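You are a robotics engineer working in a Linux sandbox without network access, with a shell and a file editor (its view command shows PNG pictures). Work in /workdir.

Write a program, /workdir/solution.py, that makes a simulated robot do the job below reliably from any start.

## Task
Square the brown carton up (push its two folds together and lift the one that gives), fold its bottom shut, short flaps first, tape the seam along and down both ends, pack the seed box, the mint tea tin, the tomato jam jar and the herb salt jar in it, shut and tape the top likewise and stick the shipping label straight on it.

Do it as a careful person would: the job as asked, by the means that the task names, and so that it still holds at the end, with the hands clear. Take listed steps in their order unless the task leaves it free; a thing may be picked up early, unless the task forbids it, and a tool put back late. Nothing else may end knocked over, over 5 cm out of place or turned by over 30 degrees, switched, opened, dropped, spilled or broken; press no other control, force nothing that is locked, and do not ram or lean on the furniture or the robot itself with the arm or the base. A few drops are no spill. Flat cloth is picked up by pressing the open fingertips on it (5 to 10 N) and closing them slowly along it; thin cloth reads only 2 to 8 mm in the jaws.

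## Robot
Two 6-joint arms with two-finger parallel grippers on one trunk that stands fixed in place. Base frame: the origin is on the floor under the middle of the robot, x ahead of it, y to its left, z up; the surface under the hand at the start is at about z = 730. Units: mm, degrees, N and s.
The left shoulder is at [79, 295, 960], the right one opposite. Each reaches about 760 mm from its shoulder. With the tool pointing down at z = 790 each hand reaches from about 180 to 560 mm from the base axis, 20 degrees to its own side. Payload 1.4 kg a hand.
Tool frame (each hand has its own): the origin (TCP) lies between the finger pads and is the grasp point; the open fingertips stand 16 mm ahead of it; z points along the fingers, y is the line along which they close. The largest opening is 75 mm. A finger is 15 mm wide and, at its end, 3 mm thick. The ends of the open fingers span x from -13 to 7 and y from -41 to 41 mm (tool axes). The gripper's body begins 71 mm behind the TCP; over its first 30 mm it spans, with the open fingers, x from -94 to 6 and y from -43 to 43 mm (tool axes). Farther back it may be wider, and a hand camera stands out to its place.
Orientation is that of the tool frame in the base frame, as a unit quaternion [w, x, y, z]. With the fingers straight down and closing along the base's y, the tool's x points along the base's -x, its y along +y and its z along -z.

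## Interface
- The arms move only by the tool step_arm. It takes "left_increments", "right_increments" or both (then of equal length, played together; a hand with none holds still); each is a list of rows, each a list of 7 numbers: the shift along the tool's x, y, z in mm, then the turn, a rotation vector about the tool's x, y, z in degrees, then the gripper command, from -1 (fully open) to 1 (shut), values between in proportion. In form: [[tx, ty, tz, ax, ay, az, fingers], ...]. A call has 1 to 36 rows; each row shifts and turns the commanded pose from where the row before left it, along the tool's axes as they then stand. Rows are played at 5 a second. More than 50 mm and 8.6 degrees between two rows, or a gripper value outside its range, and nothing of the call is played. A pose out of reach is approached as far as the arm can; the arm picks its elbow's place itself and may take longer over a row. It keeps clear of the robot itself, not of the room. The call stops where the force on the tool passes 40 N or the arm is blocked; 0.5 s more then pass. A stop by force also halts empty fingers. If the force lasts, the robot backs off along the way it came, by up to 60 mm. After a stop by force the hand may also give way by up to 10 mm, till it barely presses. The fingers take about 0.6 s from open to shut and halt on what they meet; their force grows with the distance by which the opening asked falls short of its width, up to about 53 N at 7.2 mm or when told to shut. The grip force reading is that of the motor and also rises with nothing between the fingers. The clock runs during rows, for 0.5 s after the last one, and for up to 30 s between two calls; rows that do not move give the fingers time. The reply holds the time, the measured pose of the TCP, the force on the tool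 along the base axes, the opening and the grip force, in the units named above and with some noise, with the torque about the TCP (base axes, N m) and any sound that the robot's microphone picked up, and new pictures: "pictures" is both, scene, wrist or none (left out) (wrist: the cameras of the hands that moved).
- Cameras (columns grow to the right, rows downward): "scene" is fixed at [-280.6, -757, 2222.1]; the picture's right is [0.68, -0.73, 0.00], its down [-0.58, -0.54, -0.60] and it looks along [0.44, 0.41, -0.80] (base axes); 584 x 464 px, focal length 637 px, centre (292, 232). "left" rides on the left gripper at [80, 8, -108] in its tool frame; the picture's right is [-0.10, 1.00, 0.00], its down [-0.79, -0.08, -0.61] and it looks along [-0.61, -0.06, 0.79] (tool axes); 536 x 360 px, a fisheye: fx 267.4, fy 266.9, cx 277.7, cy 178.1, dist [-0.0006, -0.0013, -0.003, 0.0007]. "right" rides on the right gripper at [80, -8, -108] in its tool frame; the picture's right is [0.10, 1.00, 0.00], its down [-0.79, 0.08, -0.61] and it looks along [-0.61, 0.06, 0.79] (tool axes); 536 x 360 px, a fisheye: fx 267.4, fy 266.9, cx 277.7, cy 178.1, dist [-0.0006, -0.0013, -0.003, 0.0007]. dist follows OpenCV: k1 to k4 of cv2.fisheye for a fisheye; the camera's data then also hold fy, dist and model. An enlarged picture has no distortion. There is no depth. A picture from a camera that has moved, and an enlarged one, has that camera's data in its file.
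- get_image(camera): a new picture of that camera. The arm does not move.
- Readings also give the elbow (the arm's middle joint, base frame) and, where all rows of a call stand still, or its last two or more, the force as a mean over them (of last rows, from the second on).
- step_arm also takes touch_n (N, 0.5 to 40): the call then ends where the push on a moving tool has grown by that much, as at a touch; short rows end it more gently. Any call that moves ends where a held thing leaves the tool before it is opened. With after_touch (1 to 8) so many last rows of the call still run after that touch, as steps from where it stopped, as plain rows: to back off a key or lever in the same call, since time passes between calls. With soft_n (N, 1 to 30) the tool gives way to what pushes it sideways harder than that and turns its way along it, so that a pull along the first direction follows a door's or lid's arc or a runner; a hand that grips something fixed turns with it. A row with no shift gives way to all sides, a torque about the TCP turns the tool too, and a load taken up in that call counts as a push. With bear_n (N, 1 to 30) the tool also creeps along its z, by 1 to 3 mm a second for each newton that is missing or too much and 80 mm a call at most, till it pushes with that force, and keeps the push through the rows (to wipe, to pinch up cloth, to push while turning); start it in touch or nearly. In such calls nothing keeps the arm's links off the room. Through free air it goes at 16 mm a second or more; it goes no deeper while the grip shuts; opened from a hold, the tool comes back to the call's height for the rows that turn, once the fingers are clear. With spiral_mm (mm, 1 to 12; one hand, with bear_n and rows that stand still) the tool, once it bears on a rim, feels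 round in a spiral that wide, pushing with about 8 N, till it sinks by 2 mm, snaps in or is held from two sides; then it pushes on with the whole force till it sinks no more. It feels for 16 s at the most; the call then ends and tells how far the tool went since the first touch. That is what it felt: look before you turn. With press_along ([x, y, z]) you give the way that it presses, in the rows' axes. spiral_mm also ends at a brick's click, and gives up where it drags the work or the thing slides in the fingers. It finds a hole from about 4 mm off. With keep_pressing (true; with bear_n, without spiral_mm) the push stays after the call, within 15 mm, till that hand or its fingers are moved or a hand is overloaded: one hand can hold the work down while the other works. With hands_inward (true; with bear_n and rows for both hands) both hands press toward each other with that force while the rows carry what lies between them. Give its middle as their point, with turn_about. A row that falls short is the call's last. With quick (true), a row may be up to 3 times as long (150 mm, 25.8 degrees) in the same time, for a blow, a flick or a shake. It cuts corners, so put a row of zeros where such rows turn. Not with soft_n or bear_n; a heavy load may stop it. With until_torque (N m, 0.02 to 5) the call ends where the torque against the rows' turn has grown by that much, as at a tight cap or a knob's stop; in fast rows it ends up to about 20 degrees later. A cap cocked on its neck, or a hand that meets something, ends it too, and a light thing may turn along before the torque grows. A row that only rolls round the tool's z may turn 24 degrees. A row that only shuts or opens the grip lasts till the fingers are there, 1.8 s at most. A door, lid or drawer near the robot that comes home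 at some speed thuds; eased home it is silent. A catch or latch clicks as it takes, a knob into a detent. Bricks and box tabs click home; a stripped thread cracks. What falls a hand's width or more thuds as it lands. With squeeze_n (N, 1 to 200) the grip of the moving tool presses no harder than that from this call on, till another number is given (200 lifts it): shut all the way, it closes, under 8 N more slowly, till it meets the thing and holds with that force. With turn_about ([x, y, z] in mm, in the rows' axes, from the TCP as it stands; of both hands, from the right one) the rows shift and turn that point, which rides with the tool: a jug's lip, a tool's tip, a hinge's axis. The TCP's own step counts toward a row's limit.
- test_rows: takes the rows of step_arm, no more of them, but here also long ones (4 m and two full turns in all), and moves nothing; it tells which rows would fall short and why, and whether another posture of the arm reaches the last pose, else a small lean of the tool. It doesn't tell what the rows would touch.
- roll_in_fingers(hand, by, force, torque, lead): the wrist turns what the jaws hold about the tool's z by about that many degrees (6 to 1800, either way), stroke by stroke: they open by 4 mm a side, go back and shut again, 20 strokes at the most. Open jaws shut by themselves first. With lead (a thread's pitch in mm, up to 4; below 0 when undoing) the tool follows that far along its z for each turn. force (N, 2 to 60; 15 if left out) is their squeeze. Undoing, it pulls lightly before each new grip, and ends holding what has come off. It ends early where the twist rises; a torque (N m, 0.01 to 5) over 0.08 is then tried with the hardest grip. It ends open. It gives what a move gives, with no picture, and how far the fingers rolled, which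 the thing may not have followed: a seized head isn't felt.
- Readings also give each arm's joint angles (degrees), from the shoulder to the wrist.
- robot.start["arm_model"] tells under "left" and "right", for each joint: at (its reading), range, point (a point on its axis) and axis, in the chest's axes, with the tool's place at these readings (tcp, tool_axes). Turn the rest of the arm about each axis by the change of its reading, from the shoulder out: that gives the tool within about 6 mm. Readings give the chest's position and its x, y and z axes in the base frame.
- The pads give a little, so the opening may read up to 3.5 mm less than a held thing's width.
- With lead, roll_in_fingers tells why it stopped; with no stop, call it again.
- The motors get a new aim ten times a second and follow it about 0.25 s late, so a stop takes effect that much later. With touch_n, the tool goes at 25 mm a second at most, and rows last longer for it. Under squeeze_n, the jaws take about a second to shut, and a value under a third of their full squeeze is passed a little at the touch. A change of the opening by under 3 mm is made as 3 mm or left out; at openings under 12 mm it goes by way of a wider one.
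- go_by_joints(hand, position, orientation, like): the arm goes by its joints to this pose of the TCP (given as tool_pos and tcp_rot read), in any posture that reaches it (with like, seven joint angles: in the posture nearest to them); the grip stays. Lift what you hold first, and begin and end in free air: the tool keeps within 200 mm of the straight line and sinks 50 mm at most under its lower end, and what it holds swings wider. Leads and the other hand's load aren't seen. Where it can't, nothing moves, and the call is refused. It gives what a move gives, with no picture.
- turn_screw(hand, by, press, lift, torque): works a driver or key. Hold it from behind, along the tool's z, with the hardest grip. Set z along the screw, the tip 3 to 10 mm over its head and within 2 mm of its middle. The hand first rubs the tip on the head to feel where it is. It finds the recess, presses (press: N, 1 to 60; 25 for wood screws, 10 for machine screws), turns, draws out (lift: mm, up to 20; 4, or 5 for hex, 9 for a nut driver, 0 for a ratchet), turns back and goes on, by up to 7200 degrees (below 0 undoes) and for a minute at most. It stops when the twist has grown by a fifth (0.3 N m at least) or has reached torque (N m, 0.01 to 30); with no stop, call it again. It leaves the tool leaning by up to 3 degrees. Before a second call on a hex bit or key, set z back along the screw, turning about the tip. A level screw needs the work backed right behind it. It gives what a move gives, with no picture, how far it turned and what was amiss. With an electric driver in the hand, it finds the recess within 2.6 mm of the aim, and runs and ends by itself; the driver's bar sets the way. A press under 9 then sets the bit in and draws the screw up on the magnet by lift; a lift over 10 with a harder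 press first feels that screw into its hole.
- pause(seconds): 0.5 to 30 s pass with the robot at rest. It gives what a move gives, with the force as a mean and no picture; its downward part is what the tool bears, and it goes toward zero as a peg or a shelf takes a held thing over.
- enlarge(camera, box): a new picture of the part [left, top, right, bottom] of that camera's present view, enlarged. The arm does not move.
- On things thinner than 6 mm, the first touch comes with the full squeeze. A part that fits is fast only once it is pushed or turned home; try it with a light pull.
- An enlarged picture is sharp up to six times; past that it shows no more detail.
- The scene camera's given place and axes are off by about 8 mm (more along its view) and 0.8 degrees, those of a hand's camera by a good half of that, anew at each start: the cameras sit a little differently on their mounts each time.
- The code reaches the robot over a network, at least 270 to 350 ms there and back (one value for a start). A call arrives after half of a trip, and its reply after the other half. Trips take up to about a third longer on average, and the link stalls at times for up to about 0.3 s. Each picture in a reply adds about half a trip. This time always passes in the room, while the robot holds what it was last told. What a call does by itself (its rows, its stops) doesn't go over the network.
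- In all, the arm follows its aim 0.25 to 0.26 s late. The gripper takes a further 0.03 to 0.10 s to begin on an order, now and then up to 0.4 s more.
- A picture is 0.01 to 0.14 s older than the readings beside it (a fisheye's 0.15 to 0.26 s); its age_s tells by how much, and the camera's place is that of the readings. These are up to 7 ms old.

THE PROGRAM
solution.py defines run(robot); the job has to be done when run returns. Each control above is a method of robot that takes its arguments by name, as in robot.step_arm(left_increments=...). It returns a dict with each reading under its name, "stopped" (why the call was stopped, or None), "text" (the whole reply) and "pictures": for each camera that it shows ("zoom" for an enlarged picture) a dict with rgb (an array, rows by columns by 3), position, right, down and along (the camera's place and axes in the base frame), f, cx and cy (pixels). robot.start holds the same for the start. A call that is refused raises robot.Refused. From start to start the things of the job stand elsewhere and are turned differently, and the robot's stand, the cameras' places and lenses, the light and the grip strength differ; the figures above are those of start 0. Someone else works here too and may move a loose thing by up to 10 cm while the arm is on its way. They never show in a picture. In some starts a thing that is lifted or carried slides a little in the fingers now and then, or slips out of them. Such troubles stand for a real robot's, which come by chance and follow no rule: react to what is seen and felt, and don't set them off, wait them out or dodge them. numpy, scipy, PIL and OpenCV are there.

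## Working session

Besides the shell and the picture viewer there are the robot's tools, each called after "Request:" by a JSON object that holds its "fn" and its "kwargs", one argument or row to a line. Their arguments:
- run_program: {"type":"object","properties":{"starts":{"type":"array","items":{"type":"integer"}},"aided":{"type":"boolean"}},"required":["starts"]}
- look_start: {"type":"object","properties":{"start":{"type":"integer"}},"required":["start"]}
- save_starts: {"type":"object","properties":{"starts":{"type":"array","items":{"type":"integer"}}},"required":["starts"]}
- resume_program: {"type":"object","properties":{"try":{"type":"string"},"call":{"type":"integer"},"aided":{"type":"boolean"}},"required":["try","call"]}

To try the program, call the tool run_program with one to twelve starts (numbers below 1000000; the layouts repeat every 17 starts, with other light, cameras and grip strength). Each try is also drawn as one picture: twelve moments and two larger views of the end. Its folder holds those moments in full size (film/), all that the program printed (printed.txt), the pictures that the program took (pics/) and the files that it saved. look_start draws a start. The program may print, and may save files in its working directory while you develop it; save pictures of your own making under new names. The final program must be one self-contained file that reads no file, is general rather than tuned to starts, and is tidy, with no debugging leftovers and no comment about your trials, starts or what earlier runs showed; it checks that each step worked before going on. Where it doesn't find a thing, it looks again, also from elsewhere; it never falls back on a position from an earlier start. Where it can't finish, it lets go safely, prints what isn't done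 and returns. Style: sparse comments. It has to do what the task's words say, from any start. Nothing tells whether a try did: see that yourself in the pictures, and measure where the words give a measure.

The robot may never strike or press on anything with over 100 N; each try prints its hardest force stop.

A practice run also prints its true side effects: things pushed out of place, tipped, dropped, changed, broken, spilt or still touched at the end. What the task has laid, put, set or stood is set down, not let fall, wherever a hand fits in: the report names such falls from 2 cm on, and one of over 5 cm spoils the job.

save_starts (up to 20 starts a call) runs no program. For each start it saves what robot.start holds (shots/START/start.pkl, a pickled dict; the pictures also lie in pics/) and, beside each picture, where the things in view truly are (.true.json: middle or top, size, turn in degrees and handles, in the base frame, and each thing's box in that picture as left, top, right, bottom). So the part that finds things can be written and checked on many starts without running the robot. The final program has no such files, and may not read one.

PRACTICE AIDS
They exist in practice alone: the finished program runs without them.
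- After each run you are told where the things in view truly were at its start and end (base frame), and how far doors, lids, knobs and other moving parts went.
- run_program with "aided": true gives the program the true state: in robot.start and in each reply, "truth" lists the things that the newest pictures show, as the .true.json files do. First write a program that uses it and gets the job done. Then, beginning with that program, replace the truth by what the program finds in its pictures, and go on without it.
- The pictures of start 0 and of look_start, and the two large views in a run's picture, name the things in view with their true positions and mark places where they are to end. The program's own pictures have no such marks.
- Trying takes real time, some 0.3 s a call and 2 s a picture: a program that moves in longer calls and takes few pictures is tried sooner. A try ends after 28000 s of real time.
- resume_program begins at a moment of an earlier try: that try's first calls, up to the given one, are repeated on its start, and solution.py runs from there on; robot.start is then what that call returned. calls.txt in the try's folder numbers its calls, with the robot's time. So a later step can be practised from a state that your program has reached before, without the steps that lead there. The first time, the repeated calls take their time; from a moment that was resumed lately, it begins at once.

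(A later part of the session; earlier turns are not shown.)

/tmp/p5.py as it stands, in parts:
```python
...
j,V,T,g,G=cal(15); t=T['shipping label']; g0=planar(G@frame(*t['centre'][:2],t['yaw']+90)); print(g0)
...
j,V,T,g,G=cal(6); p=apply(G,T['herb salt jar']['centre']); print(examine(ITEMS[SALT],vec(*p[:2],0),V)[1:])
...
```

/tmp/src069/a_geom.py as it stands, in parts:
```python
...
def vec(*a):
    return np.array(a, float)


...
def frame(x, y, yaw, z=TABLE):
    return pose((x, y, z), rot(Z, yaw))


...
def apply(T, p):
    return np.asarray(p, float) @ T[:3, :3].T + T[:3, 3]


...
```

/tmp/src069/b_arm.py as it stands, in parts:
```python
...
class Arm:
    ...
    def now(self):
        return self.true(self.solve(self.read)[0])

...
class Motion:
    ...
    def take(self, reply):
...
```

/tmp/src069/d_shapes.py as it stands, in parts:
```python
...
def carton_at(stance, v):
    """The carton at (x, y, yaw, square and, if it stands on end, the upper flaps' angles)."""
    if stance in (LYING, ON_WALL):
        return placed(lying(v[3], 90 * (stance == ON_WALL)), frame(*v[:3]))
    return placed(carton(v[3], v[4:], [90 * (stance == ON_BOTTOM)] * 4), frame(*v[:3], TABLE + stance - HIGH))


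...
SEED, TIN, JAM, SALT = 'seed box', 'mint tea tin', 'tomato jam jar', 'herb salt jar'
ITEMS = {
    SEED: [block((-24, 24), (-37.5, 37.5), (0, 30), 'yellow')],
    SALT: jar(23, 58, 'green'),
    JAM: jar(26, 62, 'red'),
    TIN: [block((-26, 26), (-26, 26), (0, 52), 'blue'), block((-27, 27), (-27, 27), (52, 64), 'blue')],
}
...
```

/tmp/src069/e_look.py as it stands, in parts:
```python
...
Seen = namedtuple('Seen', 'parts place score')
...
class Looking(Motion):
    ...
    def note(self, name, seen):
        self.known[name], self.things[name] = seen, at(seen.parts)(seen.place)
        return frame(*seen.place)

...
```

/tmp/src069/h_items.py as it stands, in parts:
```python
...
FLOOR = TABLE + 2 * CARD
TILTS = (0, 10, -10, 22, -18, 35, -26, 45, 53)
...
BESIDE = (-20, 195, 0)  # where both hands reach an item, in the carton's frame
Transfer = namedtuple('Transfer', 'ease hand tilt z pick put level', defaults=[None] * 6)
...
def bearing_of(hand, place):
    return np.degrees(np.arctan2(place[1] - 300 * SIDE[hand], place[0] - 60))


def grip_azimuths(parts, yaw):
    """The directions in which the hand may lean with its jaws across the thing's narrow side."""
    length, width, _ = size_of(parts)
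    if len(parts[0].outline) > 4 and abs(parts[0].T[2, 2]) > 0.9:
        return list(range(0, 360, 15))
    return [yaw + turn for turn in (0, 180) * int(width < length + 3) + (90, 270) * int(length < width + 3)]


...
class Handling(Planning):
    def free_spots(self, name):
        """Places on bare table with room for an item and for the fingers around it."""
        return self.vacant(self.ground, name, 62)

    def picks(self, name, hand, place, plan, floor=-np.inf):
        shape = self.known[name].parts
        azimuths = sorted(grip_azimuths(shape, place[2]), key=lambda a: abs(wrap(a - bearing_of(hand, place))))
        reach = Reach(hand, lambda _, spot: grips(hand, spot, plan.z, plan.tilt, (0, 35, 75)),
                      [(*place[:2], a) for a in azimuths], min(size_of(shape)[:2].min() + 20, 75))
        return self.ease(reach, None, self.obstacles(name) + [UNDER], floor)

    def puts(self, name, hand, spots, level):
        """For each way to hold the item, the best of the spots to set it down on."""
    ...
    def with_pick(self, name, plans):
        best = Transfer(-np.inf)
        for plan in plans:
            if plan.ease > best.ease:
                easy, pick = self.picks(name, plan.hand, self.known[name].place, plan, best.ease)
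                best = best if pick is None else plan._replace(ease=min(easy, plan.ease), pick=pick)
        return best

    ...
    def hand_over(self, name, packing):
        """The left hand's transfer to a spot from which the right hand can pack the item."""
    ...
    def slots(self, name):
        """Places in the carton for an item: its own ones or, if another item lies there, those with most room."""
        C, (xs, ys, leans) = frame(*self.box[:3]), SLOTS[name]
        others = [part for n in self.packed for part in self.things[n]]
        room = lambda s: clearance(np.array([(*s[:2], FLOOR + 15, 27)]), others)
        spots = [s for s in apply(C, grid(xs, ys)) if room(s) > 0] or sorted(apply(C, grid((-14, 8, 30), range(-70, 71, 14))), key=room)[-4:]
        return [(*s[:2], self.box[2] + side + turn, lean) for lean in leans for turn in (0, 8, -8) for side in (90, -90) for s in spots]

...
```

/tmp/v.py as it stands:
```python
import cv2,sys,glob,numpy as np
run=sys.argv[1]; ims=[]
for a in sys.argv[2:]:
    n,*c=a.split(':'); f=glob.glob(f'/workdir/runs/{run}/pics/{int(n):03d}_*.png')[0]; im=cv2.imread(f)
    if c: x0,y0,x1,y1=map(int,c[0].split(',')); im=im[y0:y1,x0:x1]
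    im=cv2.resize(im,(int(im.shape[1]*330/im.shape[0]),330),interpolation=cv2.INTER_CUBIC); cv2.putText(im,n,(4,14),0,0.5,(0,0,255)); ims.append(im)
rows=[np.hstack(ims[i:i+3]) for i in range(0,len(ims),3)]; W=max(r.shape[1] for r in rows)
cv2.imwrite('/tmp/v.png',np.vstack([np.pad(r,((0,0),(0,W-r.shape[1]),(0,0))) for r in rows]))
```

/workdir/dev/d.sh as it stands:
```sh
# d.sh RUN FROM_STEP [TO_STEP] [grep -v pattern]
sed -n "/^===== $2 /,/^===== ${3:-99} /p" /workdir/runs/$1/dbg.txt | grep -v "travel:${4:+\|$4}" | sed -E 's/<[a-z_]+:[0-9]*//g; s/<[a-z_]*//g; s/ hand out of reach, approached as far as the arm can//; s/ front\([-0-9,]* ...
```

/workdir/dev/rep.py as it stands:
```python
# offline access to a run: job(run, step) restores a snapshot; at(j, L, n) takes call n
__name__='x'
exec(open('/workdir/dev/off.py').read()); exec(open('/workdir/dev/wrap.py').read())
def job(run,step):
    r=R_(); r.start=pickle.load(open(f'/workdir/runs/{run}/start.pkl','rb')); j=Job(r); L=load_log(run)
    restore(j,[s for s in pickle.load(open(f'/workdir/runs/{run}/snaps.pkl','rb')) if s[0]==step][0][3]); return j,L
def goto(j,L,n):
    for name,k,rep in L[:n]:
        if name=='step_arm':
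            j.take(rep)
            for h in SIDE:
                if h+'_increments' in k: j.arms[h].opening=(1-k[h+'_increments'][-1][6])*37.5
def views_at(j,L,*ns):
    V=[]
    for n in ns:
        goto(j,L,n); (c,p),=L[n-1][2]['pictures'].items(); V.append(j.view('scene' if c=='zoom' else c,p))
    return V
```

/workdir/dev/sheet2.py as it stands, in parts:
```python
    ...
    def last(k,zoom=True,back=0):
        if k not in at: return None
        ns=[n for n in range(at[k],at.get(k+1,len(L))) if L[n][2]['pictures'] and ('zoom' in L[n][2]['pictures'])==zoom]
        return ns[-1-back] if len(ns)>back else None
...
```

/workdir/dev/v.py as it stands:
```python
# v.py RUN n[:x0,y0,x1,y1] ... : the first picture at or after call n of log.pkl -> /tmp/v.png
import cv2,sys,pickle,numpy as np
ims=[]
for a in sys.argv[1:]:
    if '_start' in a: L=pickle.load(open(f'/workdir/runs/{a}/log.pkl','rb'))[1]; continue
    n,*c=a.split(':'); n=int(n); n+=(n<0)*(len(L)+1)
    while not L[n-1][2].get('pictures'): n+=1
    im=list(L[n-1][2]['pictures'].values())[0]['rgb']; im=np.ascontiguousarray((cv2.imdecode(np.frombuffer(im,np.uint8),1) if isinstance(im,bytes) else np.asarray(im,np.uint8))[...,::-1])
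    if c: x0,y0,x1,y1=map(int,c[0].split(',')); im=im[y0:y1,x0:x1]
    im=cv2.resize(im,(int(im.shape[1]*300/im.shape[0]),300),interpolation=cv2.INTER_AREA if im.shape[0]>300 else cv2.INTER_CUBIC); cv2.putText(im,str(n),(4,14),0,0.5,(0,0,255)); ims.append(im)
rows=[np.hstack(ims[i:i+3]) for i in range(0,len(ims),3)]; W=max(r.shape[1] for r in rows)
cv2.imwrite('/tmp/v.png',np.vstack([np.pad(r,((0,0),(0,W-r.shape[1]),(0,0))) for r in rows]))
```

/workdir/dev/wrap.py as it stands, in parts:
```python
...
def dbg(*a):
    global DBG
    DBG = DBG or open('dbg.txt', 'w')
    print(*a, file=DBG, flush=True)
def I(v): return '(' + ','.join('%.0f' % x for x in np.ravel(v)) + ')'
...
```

View /tmp/v.png

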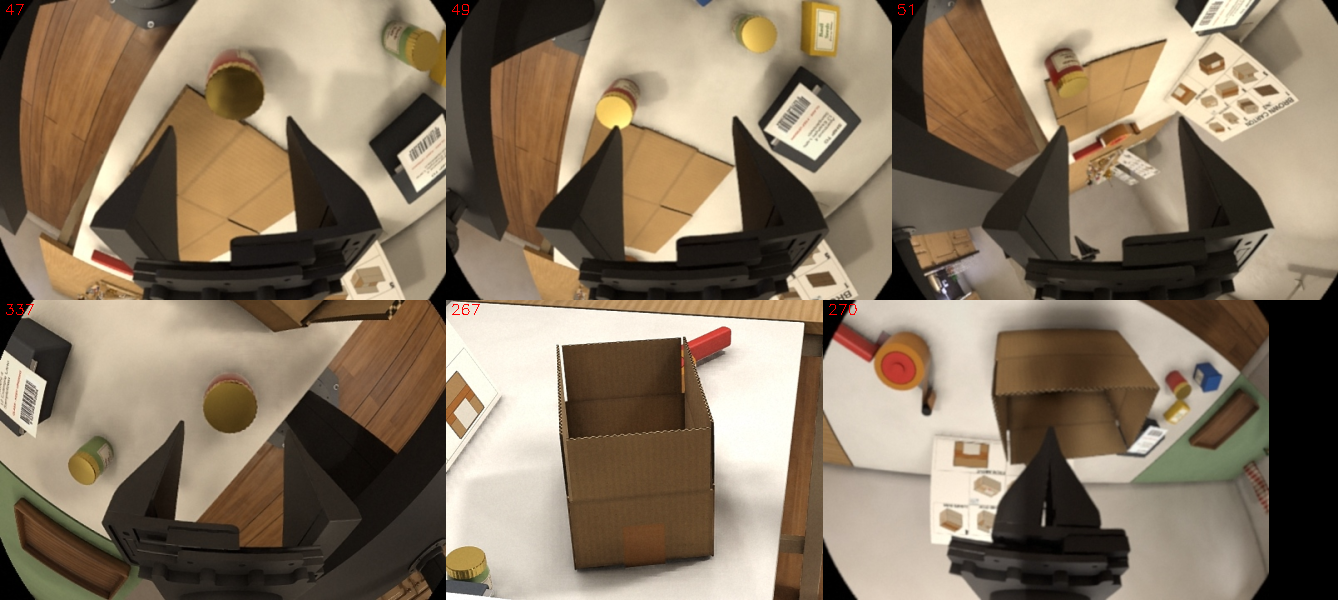

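```bash
cd /workdir; cat > /tmp/a1.py <<'EOF'
exec(open('/workdir/dev/rep.py').read())
for run,box,seed in (('069_start47',(349,-150,8,91,-1,1,-2,1),None),('069_start36',(467,-165,9,90,0,1,-1,-1),(567,64,161))):
    j,L=job(run,6); j.packed=set(); j.box=vec(*box); j.things['carton']=carton_at(j.top,j.box)
    if seed: j.note(SEED,Seen(ITEMS[SEED],vec(*seed),1))
    print(run,j.edge,{n[:4]:I(s.place) for n,s in j.known.items()},'free',len(j.free_spots(SEED)))
    plans=j.puts(SEED,'right',j.slots(SEED),FLOOR); print([(round(p.ease,1),p.tilt,p.z,I(p.put)) for p in plans])
    print('direct',j.with_pick(SEED,plans)); print('over',j.hand_over(SEED,plans[0]))
    beside=apply(frame(*j.box[:3]),BESIDE); offset=grip_azimuths(j.known[SEED].parts,0)[0]
    S=sorted(j.free_spots(SEED),key=lambda s:np.linalg.norm(s-beside))[:150]
    print([(I(s[:2]),[round(j.picks(SEED,'right',(*s[:2],a-offset),plans[0])[0],1) for a in bearing_of('left',s)+vec(0,45,-45)]) for s in S[:12]])
    for z,t in itertools.product((22,),TILTS): print(t,round(j.picks(SEED,'left',j.known[SEED].place,Transfer(0,'left',t,z))[0],1),end='; ')
    print()
EOF
python3 /tmp/a1.py; grep -n "def spread_flaps" -A12 src/i_carton.py; grep -n "^SPREADING\|^def inside" -A2 src/f_poses.py | cut -c1-250; W=170 sh dev/d.sh 069_start45 6 7 'fit\|option\|hold_sides\|carry\|transfer:\|set_down\|let_loose' | head -24
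```

```text
069_start47 138 {'cart': '(253,-99,29)', 'gun': '(345,-517,22)', 'labe': '(449,118,10)', 'seed': '(255,260,111)', 'herb': '(386,283,5)', 'toma': '(218,364,-310)', 'mint': '(298,156,-301)'} free 65
[(np.float64(4.1), 0, np.float64(27.0), '(395,-144,-74,24)'), (np.float64(3.6), -10, np.float64(27.0), '(395,-144,-90,24)'), (np.float64(3.1), 0, np.float64(22.0), '(395,-144,-74,24)'), (np.float64(2.9), -10, np.float64(22.0), '(395,-144,-90,20)')]
direct Transfer(ease=np.float64(-13.07123479254031), hand='right', tilt=-10, z=np.float64(22.0), pick=(np.float64(255.288467266391), np.float64(260.1307465755112), np.float64(200.7024294647469)), put=(np.float64(394.55233116211224), np.float64(-143.598037355837), np.float64(-90.0), 20), level=737.0)
over Transfer(ease=np.float64(-14.678727464198658), hand='left', tilt=10, z=np.float64(27.0), pick=(np.float64(255.288467266391), np.float64(260.1307465755112), np.float64(380.7024294647469)), put=(np.float64(234.0), np.float64(60.0), np.float64(-99.05788812861766)), level=730.0)
[('(298,44)', [np.float64(-4.6), np.float64(2.9), np.float64(-9.5)]), ('(298,28)', [np.float64(-7.7), np.float64(0.9), np.float64(-5.2)]), ('(314,28)', [np.float64(-7.3), np.float64(-3.1), np.float64(-3.8)]), ('(282,44)', [np.float64(-4.2), np.float64(5.1), np.float64(-9.7)]), ('(282,28)', [np.float64(-8.2), np.float64(5.1), np.float64(-4.0)]), ('(282,60)', [np.float64(1.2), np.float64(3.6), np.float64(-2.1)]), ('(266,44)', [np.float64(-3.8), np.float64(0.4), np.float64(-8.0)]), ('(266,28)', [np.float64(-8.6), np.float64(-0.1), np.float64(-9.7)]), ('(266,60)', [np.float64(0.9), np.float64(1.0), np.float64(-0.5)]), ('(346,44)', [np.float64(-6.0), np.float64(-5.0), np.float64(-5.4)]), ('(346,60)', [np.float64(2.8), np.float64(-5.0), np.float64(-7.8)]),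 ('(250,44)', [np.float64(-5.7), np.float64(-8.2), np.float64(-3.6)])]
0 -5.6; 10 -14.7; -10 4.3; 22 -23.6; -18 -0.7; 35 -30.4; -26 -7.0; 45 -33.3; 53 -34.2; 
069_start36 333 {'cart': '(513,-148,-4)', 'gun': '(544,-503,40)', 'labe': '(688,154,-25)', 'seed': '(567,64,161)', 'herb': '(512,178,22)', 'toma': '(429,252,-128)', 'mint': '(394,160,2)'} free 147
[(np.float64(4.6), 0, np.float64(27.0), '(512,-158,99,24)'), (np.float64(4.2), -10, np.float64(27.0), '(512,-158,-89,24)'), (np.float64(3.2), 0, np.float64(22.0), '(512,-158,99,24)'), (np.float64(2.9), -10, np.float64(22.0), '(512,-158,107,24)'), (np.float64(0.2), -18, np.float64(22.0), '(512,-158,-89,24)')]
direct Transfer(ease=np.float64(-22.6936071278472), hand='right', tilt=-18, z=np.float64(22.0), pick=(np.float64(567.0), np.float64(64.0), np.float64(251.0)), put=(np.float64(512.4336636673763), np.float64(-157.80401460814937), np.float64(-89.0), 24), level=737.0)
over Transfer(ease=np.float64(-14.716499336637526), hand='left', tilt=-18, z=np.float64(22.0), pick=(np.float64(567.0), np.float64(64.0), np.float64(431.0)), put=(np.float64(381.0), np.float64(44.0), np.float64(6.427366695017767)), level=730.0)
[('(413,28)', [np.float64(-0.4), np.float64(1.5), np.float64(-8.1)]), ('(429,28)', [np.float64(-1.0), np.float64(-4.7), np.float64(-7.4)]), ('(413,12)', [np.float64(-8.7), np.float64(2.9), np.float64(-4.2)]), ('(429,12)', [np.float64(-7.7), np.float64(0.4), np.float64(-3.4)]), ('(413,44)', [np.float64(5.3), np.float64(-3.9), np.float64(-4.4)]), ('(397,28)', [np.float64(0.2), 8.0, np.float64(-7.8)]), ('(429,44)', [np.float64(5.4), np.float64(-10.1), np.float64(-2.4)]), ('(397,12)', [np.float64(-8.5), np.float64(3.5), np.float64(-5.3)]), ('(397,44)', [np.float64(6.3), 2, np.float64(-3.1)]), ('(445,28)', [np.float64(-1.7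), np.float64(-11.1), np.float64(-5.9)]), ('(445,44)', [np.float64(5.7), np.float64(-16.3), np.float64(-2.9)]), ('(413,60)', [np.float64(5.7), np.float64(-9.5), np.float64(-4.5)])]
0 -15.6; 10 -17.5; -10 -14.7; 22 -15.6; -18 -14.7; 35 -14.9; -26 -15.4; 45 -15.8; 53 -17.6; 
129:    def spread_flaps(self):
130-        """Bend the long flaps a little outwards, so that they leave room for the hand and for the short flaps."""
131-        C = self.crease_frame()
132-        tilt = {h: self.option(SPREADING[h], C) for h in SIDE}
133-        aim = lambda h, *k: spread(C, h, tilt[h], *k)
134-        self.approach({h: aim(h, 52, 50) for h in SIDE})
135-        self.both(aim, [(52,)], mm=15)
136-        self.both(aim, [(76,), (91, 0, 3)], mm=6, hold=4)
137-        self.both(aim, [(62,), (62, 50)], mm=12)
138-
139-    def fold_short(self):
140-        C, most = self.crease_frame(), 115 if self.top == ON_FLAPS else 105
141-        turn = {h: self.option(SHORT_FLAPS[h], C) for h in SIDE}
154:SPREADING = {h: Reach(h, lambda C, tilt, h=h: [spread(C, h, tilt, 55, 45), spread(C, h, tilt, 92, 0, 3)], tilts) for h, tilts in (('left', (48, 55, 40)), ('right', (25, 35, 15)))}
155-BRIDGING = Reach('left', lambda C, tilt: [bridge(C, 70, tilt), bridge(C, 0, tilt, 21)], (32, 40, 48, 24), 75)
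156-ROLLING = Reach('right', lambda C, _: [roller_at(C, *k) for k in ((130, -58, 39, (-5, -1)), (135, 12, 39, (0, -4)), (160, -40, 54), (-170, -40, 120),
===== 6 pack the items call 220
place_for (493,-125,19)
  224 t713 spread_flaps:1738 L(538,-101,893) f(0,-1,2) w0 R(442,-145,893) f(0,-1,2) w0 
  225 t716 spread_flaps:1739 L(578,-90,897) f(-9,1,1) w0 R(411,-156,892) f(6,2,-0) w0 
  226 t719 spread_flaps:1740 L(552,-99,944) f(-1,1,-2) w0 R(436,-147,942) f(-1,-0,-1) w0 
BOX (494,-126,18,91,0,2,-3,1) true 
place_for (485,-180,8)
BOX (483,-176,9,90,1,2,-3,0) true 
place_for (483,-176,9)
  242 t775 drag:1499 L(673,42,745) f(0,0,2) w0 
  243 t781 drag:1500 L(603,41,815) f(1,-0,-2) w0 
NOTE seed box (603,40,188) 0.75 (0,0,10) None
  244 t782 drag:1502 L(602,42,814) f(0,-0,-2) w74 
NOTE seed box (538,68,4) 0.70 (0,0,10) None
NOTE seed box (540,70,4) 0.71 (0,0,10) None
TRANSFER True seed box left ease5.4 22 (538,68,274) (386,60,-81)
BOX (483,-176,9,90,1,2,-3,0) true 
NOTE seed box (384,65,-352) 0.63 (0,0,10) None
TRANSFER True seed box right ease4.5 0 (386,60,-261) (528,-169,-73,24)
NOTE mint tea tin (487,284,26) 0.87 (0,0,10) None
TRANSFER True mint tea tin left ease5.5 0 (488,287,27) (450,92,17)
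BOX (483,-176,9,90,1,2,-3,0) true 
NOTE mint tea tin (446,98,16) 1.00 (0,0,10) None
TRANSFER True mint tea tin right ease3.9 -26 (450,92,287) (474,-108,-89,8)
```

```bash
cd /workdir; grep -n "seed\|draw_near\|shove" runs/067_start19/dbg.txt | sed -E 's/<[a-z_]+:[0-9]*//2g' | cut -c1-150 | head -30; grep -n "def draw_near" -A26 /tmp/src067/h_items.py | cut -c1-200 | head -40; grep -l "draw_near\|drag:" runs/06[3-9]*/dbg.txt; grep -n "def tip_on_flat" -A5 src/f_poses.py; grep -n "^SLIDING" -A2 src/f_poses.py | cut -c1-250
```

```text
24:NOTE seed box (710,5,190) 0.77 None
322:  259 t786 travel:452<draw_near:1491 L(698,12,815) f(-6,3,0) w0 
323:  260 t790 draw_near:1492<bring:1508 L(701,11,756) f(-0,0,6) w0 
324:  261 t796 draw_near:1493<bring:1508 L(630,45,816) f(0,0,-2) w0 
325:NOTE seed box (628,42,190) 0.77 None
326:  262 t797 draw_near:1495<bring:1508 L(629,45,816) f(1,-1,-2) w75 
327:  263 t801 travel:452<look:945<fill L(599,36,955) f(1,-0,-1) w75 
328:NOTE seed box (646,33,191) 0.63 None
329:  265 t810 travel:452<draw_near:1491 L(635,41,813) f(-1,-0,0) w0 
330:  266 t813 draw_near:1492<bring:1508 L(635,40,757) f(-0,-0,5) w0 
331:  267 t819 draw_near:1493<bring:1508 L(564,74,814) f(0,-0,-3) w0 
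332:NOTE seed box (564,70,191) 0.63 None
333:  268 t821 draw_near:1495<bring:1508 L(563,75,813) f(1,-1,-2) w75 
334:  269 t824 travel:452<look:945<fill L(461,173,863) f(2,-1,-1) w75 
335:NOTE seed box (577,74,191) 0.71 None
337:NOTE seed box (581,73,191) 0.68 None
346:TRANSFER True seed box left ease5.1 45 (577,74,281) (376,44,-39)
351:NOTE seed box (379,46,-129) 0.64 None
360:TRANSFER True seed box right ease4.4 0 (376,44,141) (512,-149,99,24)
147:    def draw_near(self, name):
148-        """Drag an item that is too far off to be gripped, with a fingertip on its top."""
149-        seen, parts, ways = self.known[name], self.obstacles(name), []
150-        top = vec(*seen.place[:2], TABLE + size_of(seen.parts)[2])
151-
152-        def stroke(toward, turn, tilt, roll, short):
153-            R, back = pointing(toward, tilt, roll), rot(Z, toward + turn) @ -X
154-            return [touch(pose(), top + short * rot(Z, toward) @ -X + way * back + up * Z, R, TIP, drag * back - force * Z)
155-                    for way, up, force, drag in ((0, 55, 0, 0), (0, 0, 0, 0), (0, 0, 6, 0), (80, 0, 6, 3), (80, 0, 0, 0), (80, 55, 0, 0))]
156-
157-        for hand, turn in itertools.product(SIDE, (0, 20, -20, 40, -40)):
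158-            toward = bearing_of(hand, top)
159-            options = list(itertools.product([toward], [turn], (45, 55, 65), (90, -90), (0, 10)))
160-            easy, option = self.ease(Reach(hand, lambda _, o: stroke(*o), options), None, parts)
161-            lane = np.array([(*apply(frame(*top[:2], toward + turn), (-way, 0, 15)), 38) for way in (40, 80)])
162-            ways.append((min(easy, clearance(lane, parts) / 2) - abs(turn) / 40, hand, option))
163-        _, hand, option = max(ways)
164-        aims = stroke(*option)
165-        self.park(OTHER[hand])
166-        self.travel(hand, aims[0], 0)
167-        self.move(**{hand: aims[1:3]}, mm=8, hold=2)
168-        self.move(**{hand: aims[3:]}, mm=7)
169-        self.note(name, seen._replace(place=vec(*apply(aims[3].T, TIP)[:2], seen.place[2])))
170-        self.jaws(hand, 75, hold=0)
171-        self.find_again(name, self.look(hand, around(self.known[name].place, 60, 30) + 20 * Z), hand)
172-
173-    def bring(self, name, choose):
runs/067_start19/dbg.txt
runs/067_start24/dbg.txt
runs/067_start30/dbg.txt
runs/069_start36/dbg.txt
runs/069_start39/dbg.txt
runs/069_start45/dbg.txt
7:def tip_on_flat(C, hand, way, force=0, drag=(0, 0), up=0):
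8-    s, (turn, tilt) = SIDE[hand], way
9-    spot = apply(C, (0, -80 + 135 * s, (9, 12)[s < 0] + up))
10-    bearing = np.degrees(np.arctan2(spot[1] - 300 * s, spot[0] - 60))
11-    return touch(pose(), spot, pointing(bearing + turn, tilt), vec(7, 0, 16), (*drag, -force))
12-
144:SLIDING = {h: Reach(h, lambda frames, way, h=h: [tip_on_flat(C, h, way, force, up=up) for C in frames for force, up in ((8, 0), (0, 60))],
145-                    list(itertools.product((0, -25, 25, -45), (20, 30)))) for h in SIDE}
146-TAKING_UP = Reach('left', lambda C, slant: [raising_entry(C, slant, 70), raising_entry(C, slant), raising_grip(C, C, *RAISING[3], slant)], SLANTS, 75)
```

```bash
cd /workdir; python3 dev/v.py 069_start36 273 276 283 309 346 376
```

```text
(no output)
```

View /tmp/v.png

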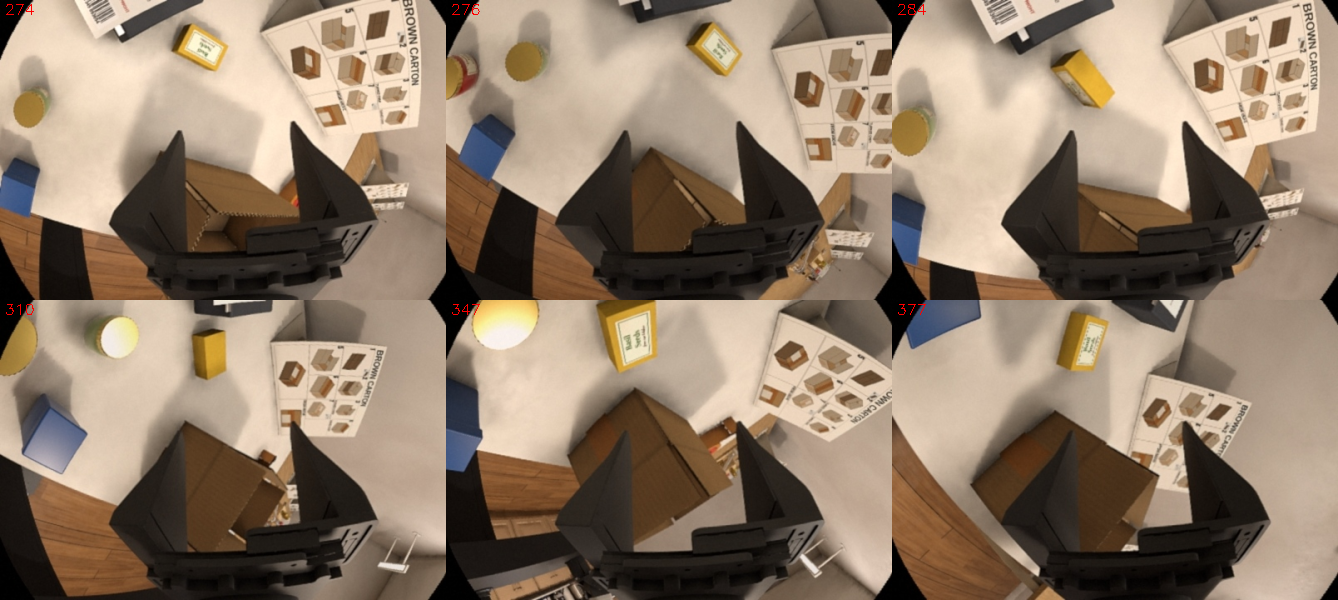

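```bash
cd /workdir; cat > /tmp/a2.py <<'EOF'
exec(open('/workdir/dev/rep.py').read())
import re
for run in ('067_start19','067_start24','067_start30','069_start36','069_start39'):
    j,L=job(run,1); lines=open(f'/workdir/runs/{run}/dbg.txt').read().splitlines(); last={}
    for i,l in enumerate(lines):
        if l.startswith('NOTE'): 
            m=re.match(r'NOTE (.*?) (\(.*?\)) ([0-9.]+)',l); last[m[1]]=m[2]
        m=re.match(r'\s+(\d+) t\d+ (draw_near:1492|drag:1499)\S* ([LR])(.*)',l)
        if m:
            n=int(m[1]); j.take(L[n-1][2]); T=j.arms['left' if m[3]=='L' else 'right'].now()
            notes=[x for x in lines[i:i+30] if x.startswith('NOTE')][:2]; name=re.match(r'NOTE (.*?) \(',notes[0])[1]
            print(run[4:],n,name[:4],last[name],m[3],m[4][:26],'tilt %.0f'%np.degrees(np.arccos(-T[2,2])),'x',I(T[:3,0]*10),'->',notes[1][5+len(name):][:34])
EOF
python3 /tmp/a2.py
```

```text
start19 260 seed (710,5,190) L (701,11,756) f(-0,0,6) w0  tilt 45 x (4,9,0) ->  (646,33,191) 0.63 None
start19 266 seed (646,33,191) L (635,40,757) f(-0,-0,5) w0 tilt 55 x (4,9,-0) ->  (577,74,191) 0.71 None
start24 47 seed (505,75,152) R (496,69,760) f(-0,-0,5) w0 tilt 45 x (-6,8,0) ->  (475,30,328) 0.84 None
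start30 241 seed (258,265,111) R (258,266,823) f(-1,-1,1) w tilt 46 x (9,-3,-0) ->  (262,260,110) 0.79 None
start30 255 seed (262,260,110) R (267,243,797) f(1,1,0) w0  tilt 42 x (8,-5,-2) ->  (261,260,111) 0.78 None
start30 269 seed (261,260,111) R (273,235,820) f(0,-1,0) w0 tilt 43 x (10,-3,-0) ->  (260,260,110) 0.79 None
start30 283 seed (260,260,110) R (269,262,816) f(-0,-1,-0)  tilt 38 x (10,-3,0) ->  (260,260,110) 0.83 None
start30 298 seed (260,260,110) R (264,236,820) f(0,-1,0) w0 tilt 46 x (9,-4,-1) ->  (261,259,111) 0.80 None
start30 312 seed (261,259,111) R (265,249,820) f(-0,-0,0) w tilt 42 x (9,-3,0) ->  (261,261,110) 0.80 None
start30 326 seed (261,261,110) R (267,241,800) f(-1,-0,0) w tilt 42 x (8,-5,-2) ->  (263,261,111) 0.72 None
start30 340 seed (263,261,111) R (278,250,805) f(1,0,0) w0  tilt 43 x (9,-3,-0) ->  (263,260,111) 0.79 None
start30 353 seed (263,260,111) R (276,228,796) f(-0,-2,-0)  tilt 39 x (8,-6,-2) ->  (260,260,111) 0.82 None
start30 367 seed (260,260,111) R (271,240,800) f(0,-2,1) w0 tilt 39 x (8,-6,-2) ->  (260,261,110) 0.79 None
start36 270 seed (710,4,190) L (710,7,753) f(-0,0,5) w0  tilt 45 x (4,9,0) ->  (703,3,11) 0.63 (0,0,10) None
start36 280 seed (703,3,11) L (703,6,754) f(2,-1,5) w0  tilt 45 x (4,9,0) ->  (657,25,168) 0.80 (-10,0,0) None
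start36 293 seed (657,25,168) L (659,28,773) f(1,-1,4) w0  tilt 65 x (4,9,-0) ->  (638,33,-23) 0.97 (0,0,10) None
start36 306 seed (638,33,-23) L (635,35,755) f(-1,1,6) w0  tilt 55 x (4,9,-0) ->  (628,40,-24) 0.99 (0,0,10) None
start36 319 seed (628,40,-24) L (627,43,756) f(-1,0,6) w0  tilt 55 x (4,9,0) ->  (588,58,337) 0.99 (-10,0,0) None
start36 332 seed (588,58,337) L (589,58,774) f(-2,1,7) w0  tilt 45 x (4,9,-0) ->  (564,64,161) 0.73 (0,0,10) None
start36 343 seed (564,64,161) L (565,65,757) f(-2,1,7) w0  tilt 45 x (4,9,0) ->  (566,66,162) 0.78 (0,0,10) None
start36 353 seed (566,66,162) L (567,67,757) f(0,-0,5) w0  tilt 46 x (4,9,-0) ->  (567,64,161) 0.83 (0,0,10) None
start36 363 seed (567,64,161) L (570,64,757) f(-2,1,7) w0  tilt 46 x (4,9,-0) ->  (570,62,161) 0.85 (0,0,10) None
start36 373 seed (570,62,161) L (570,61,757) f(-2,-0,7) w0 tilt 45 x (4,9,-0) ->  (575,62,161) 0.76 (0,0,10) None
start39 353 seed (556,274,85) L (393,47,761) f(-3,2,9) w0  tilt 45 x (6,8,0) ->  (386,79,286) 0.93 (-10,0,0) None
```

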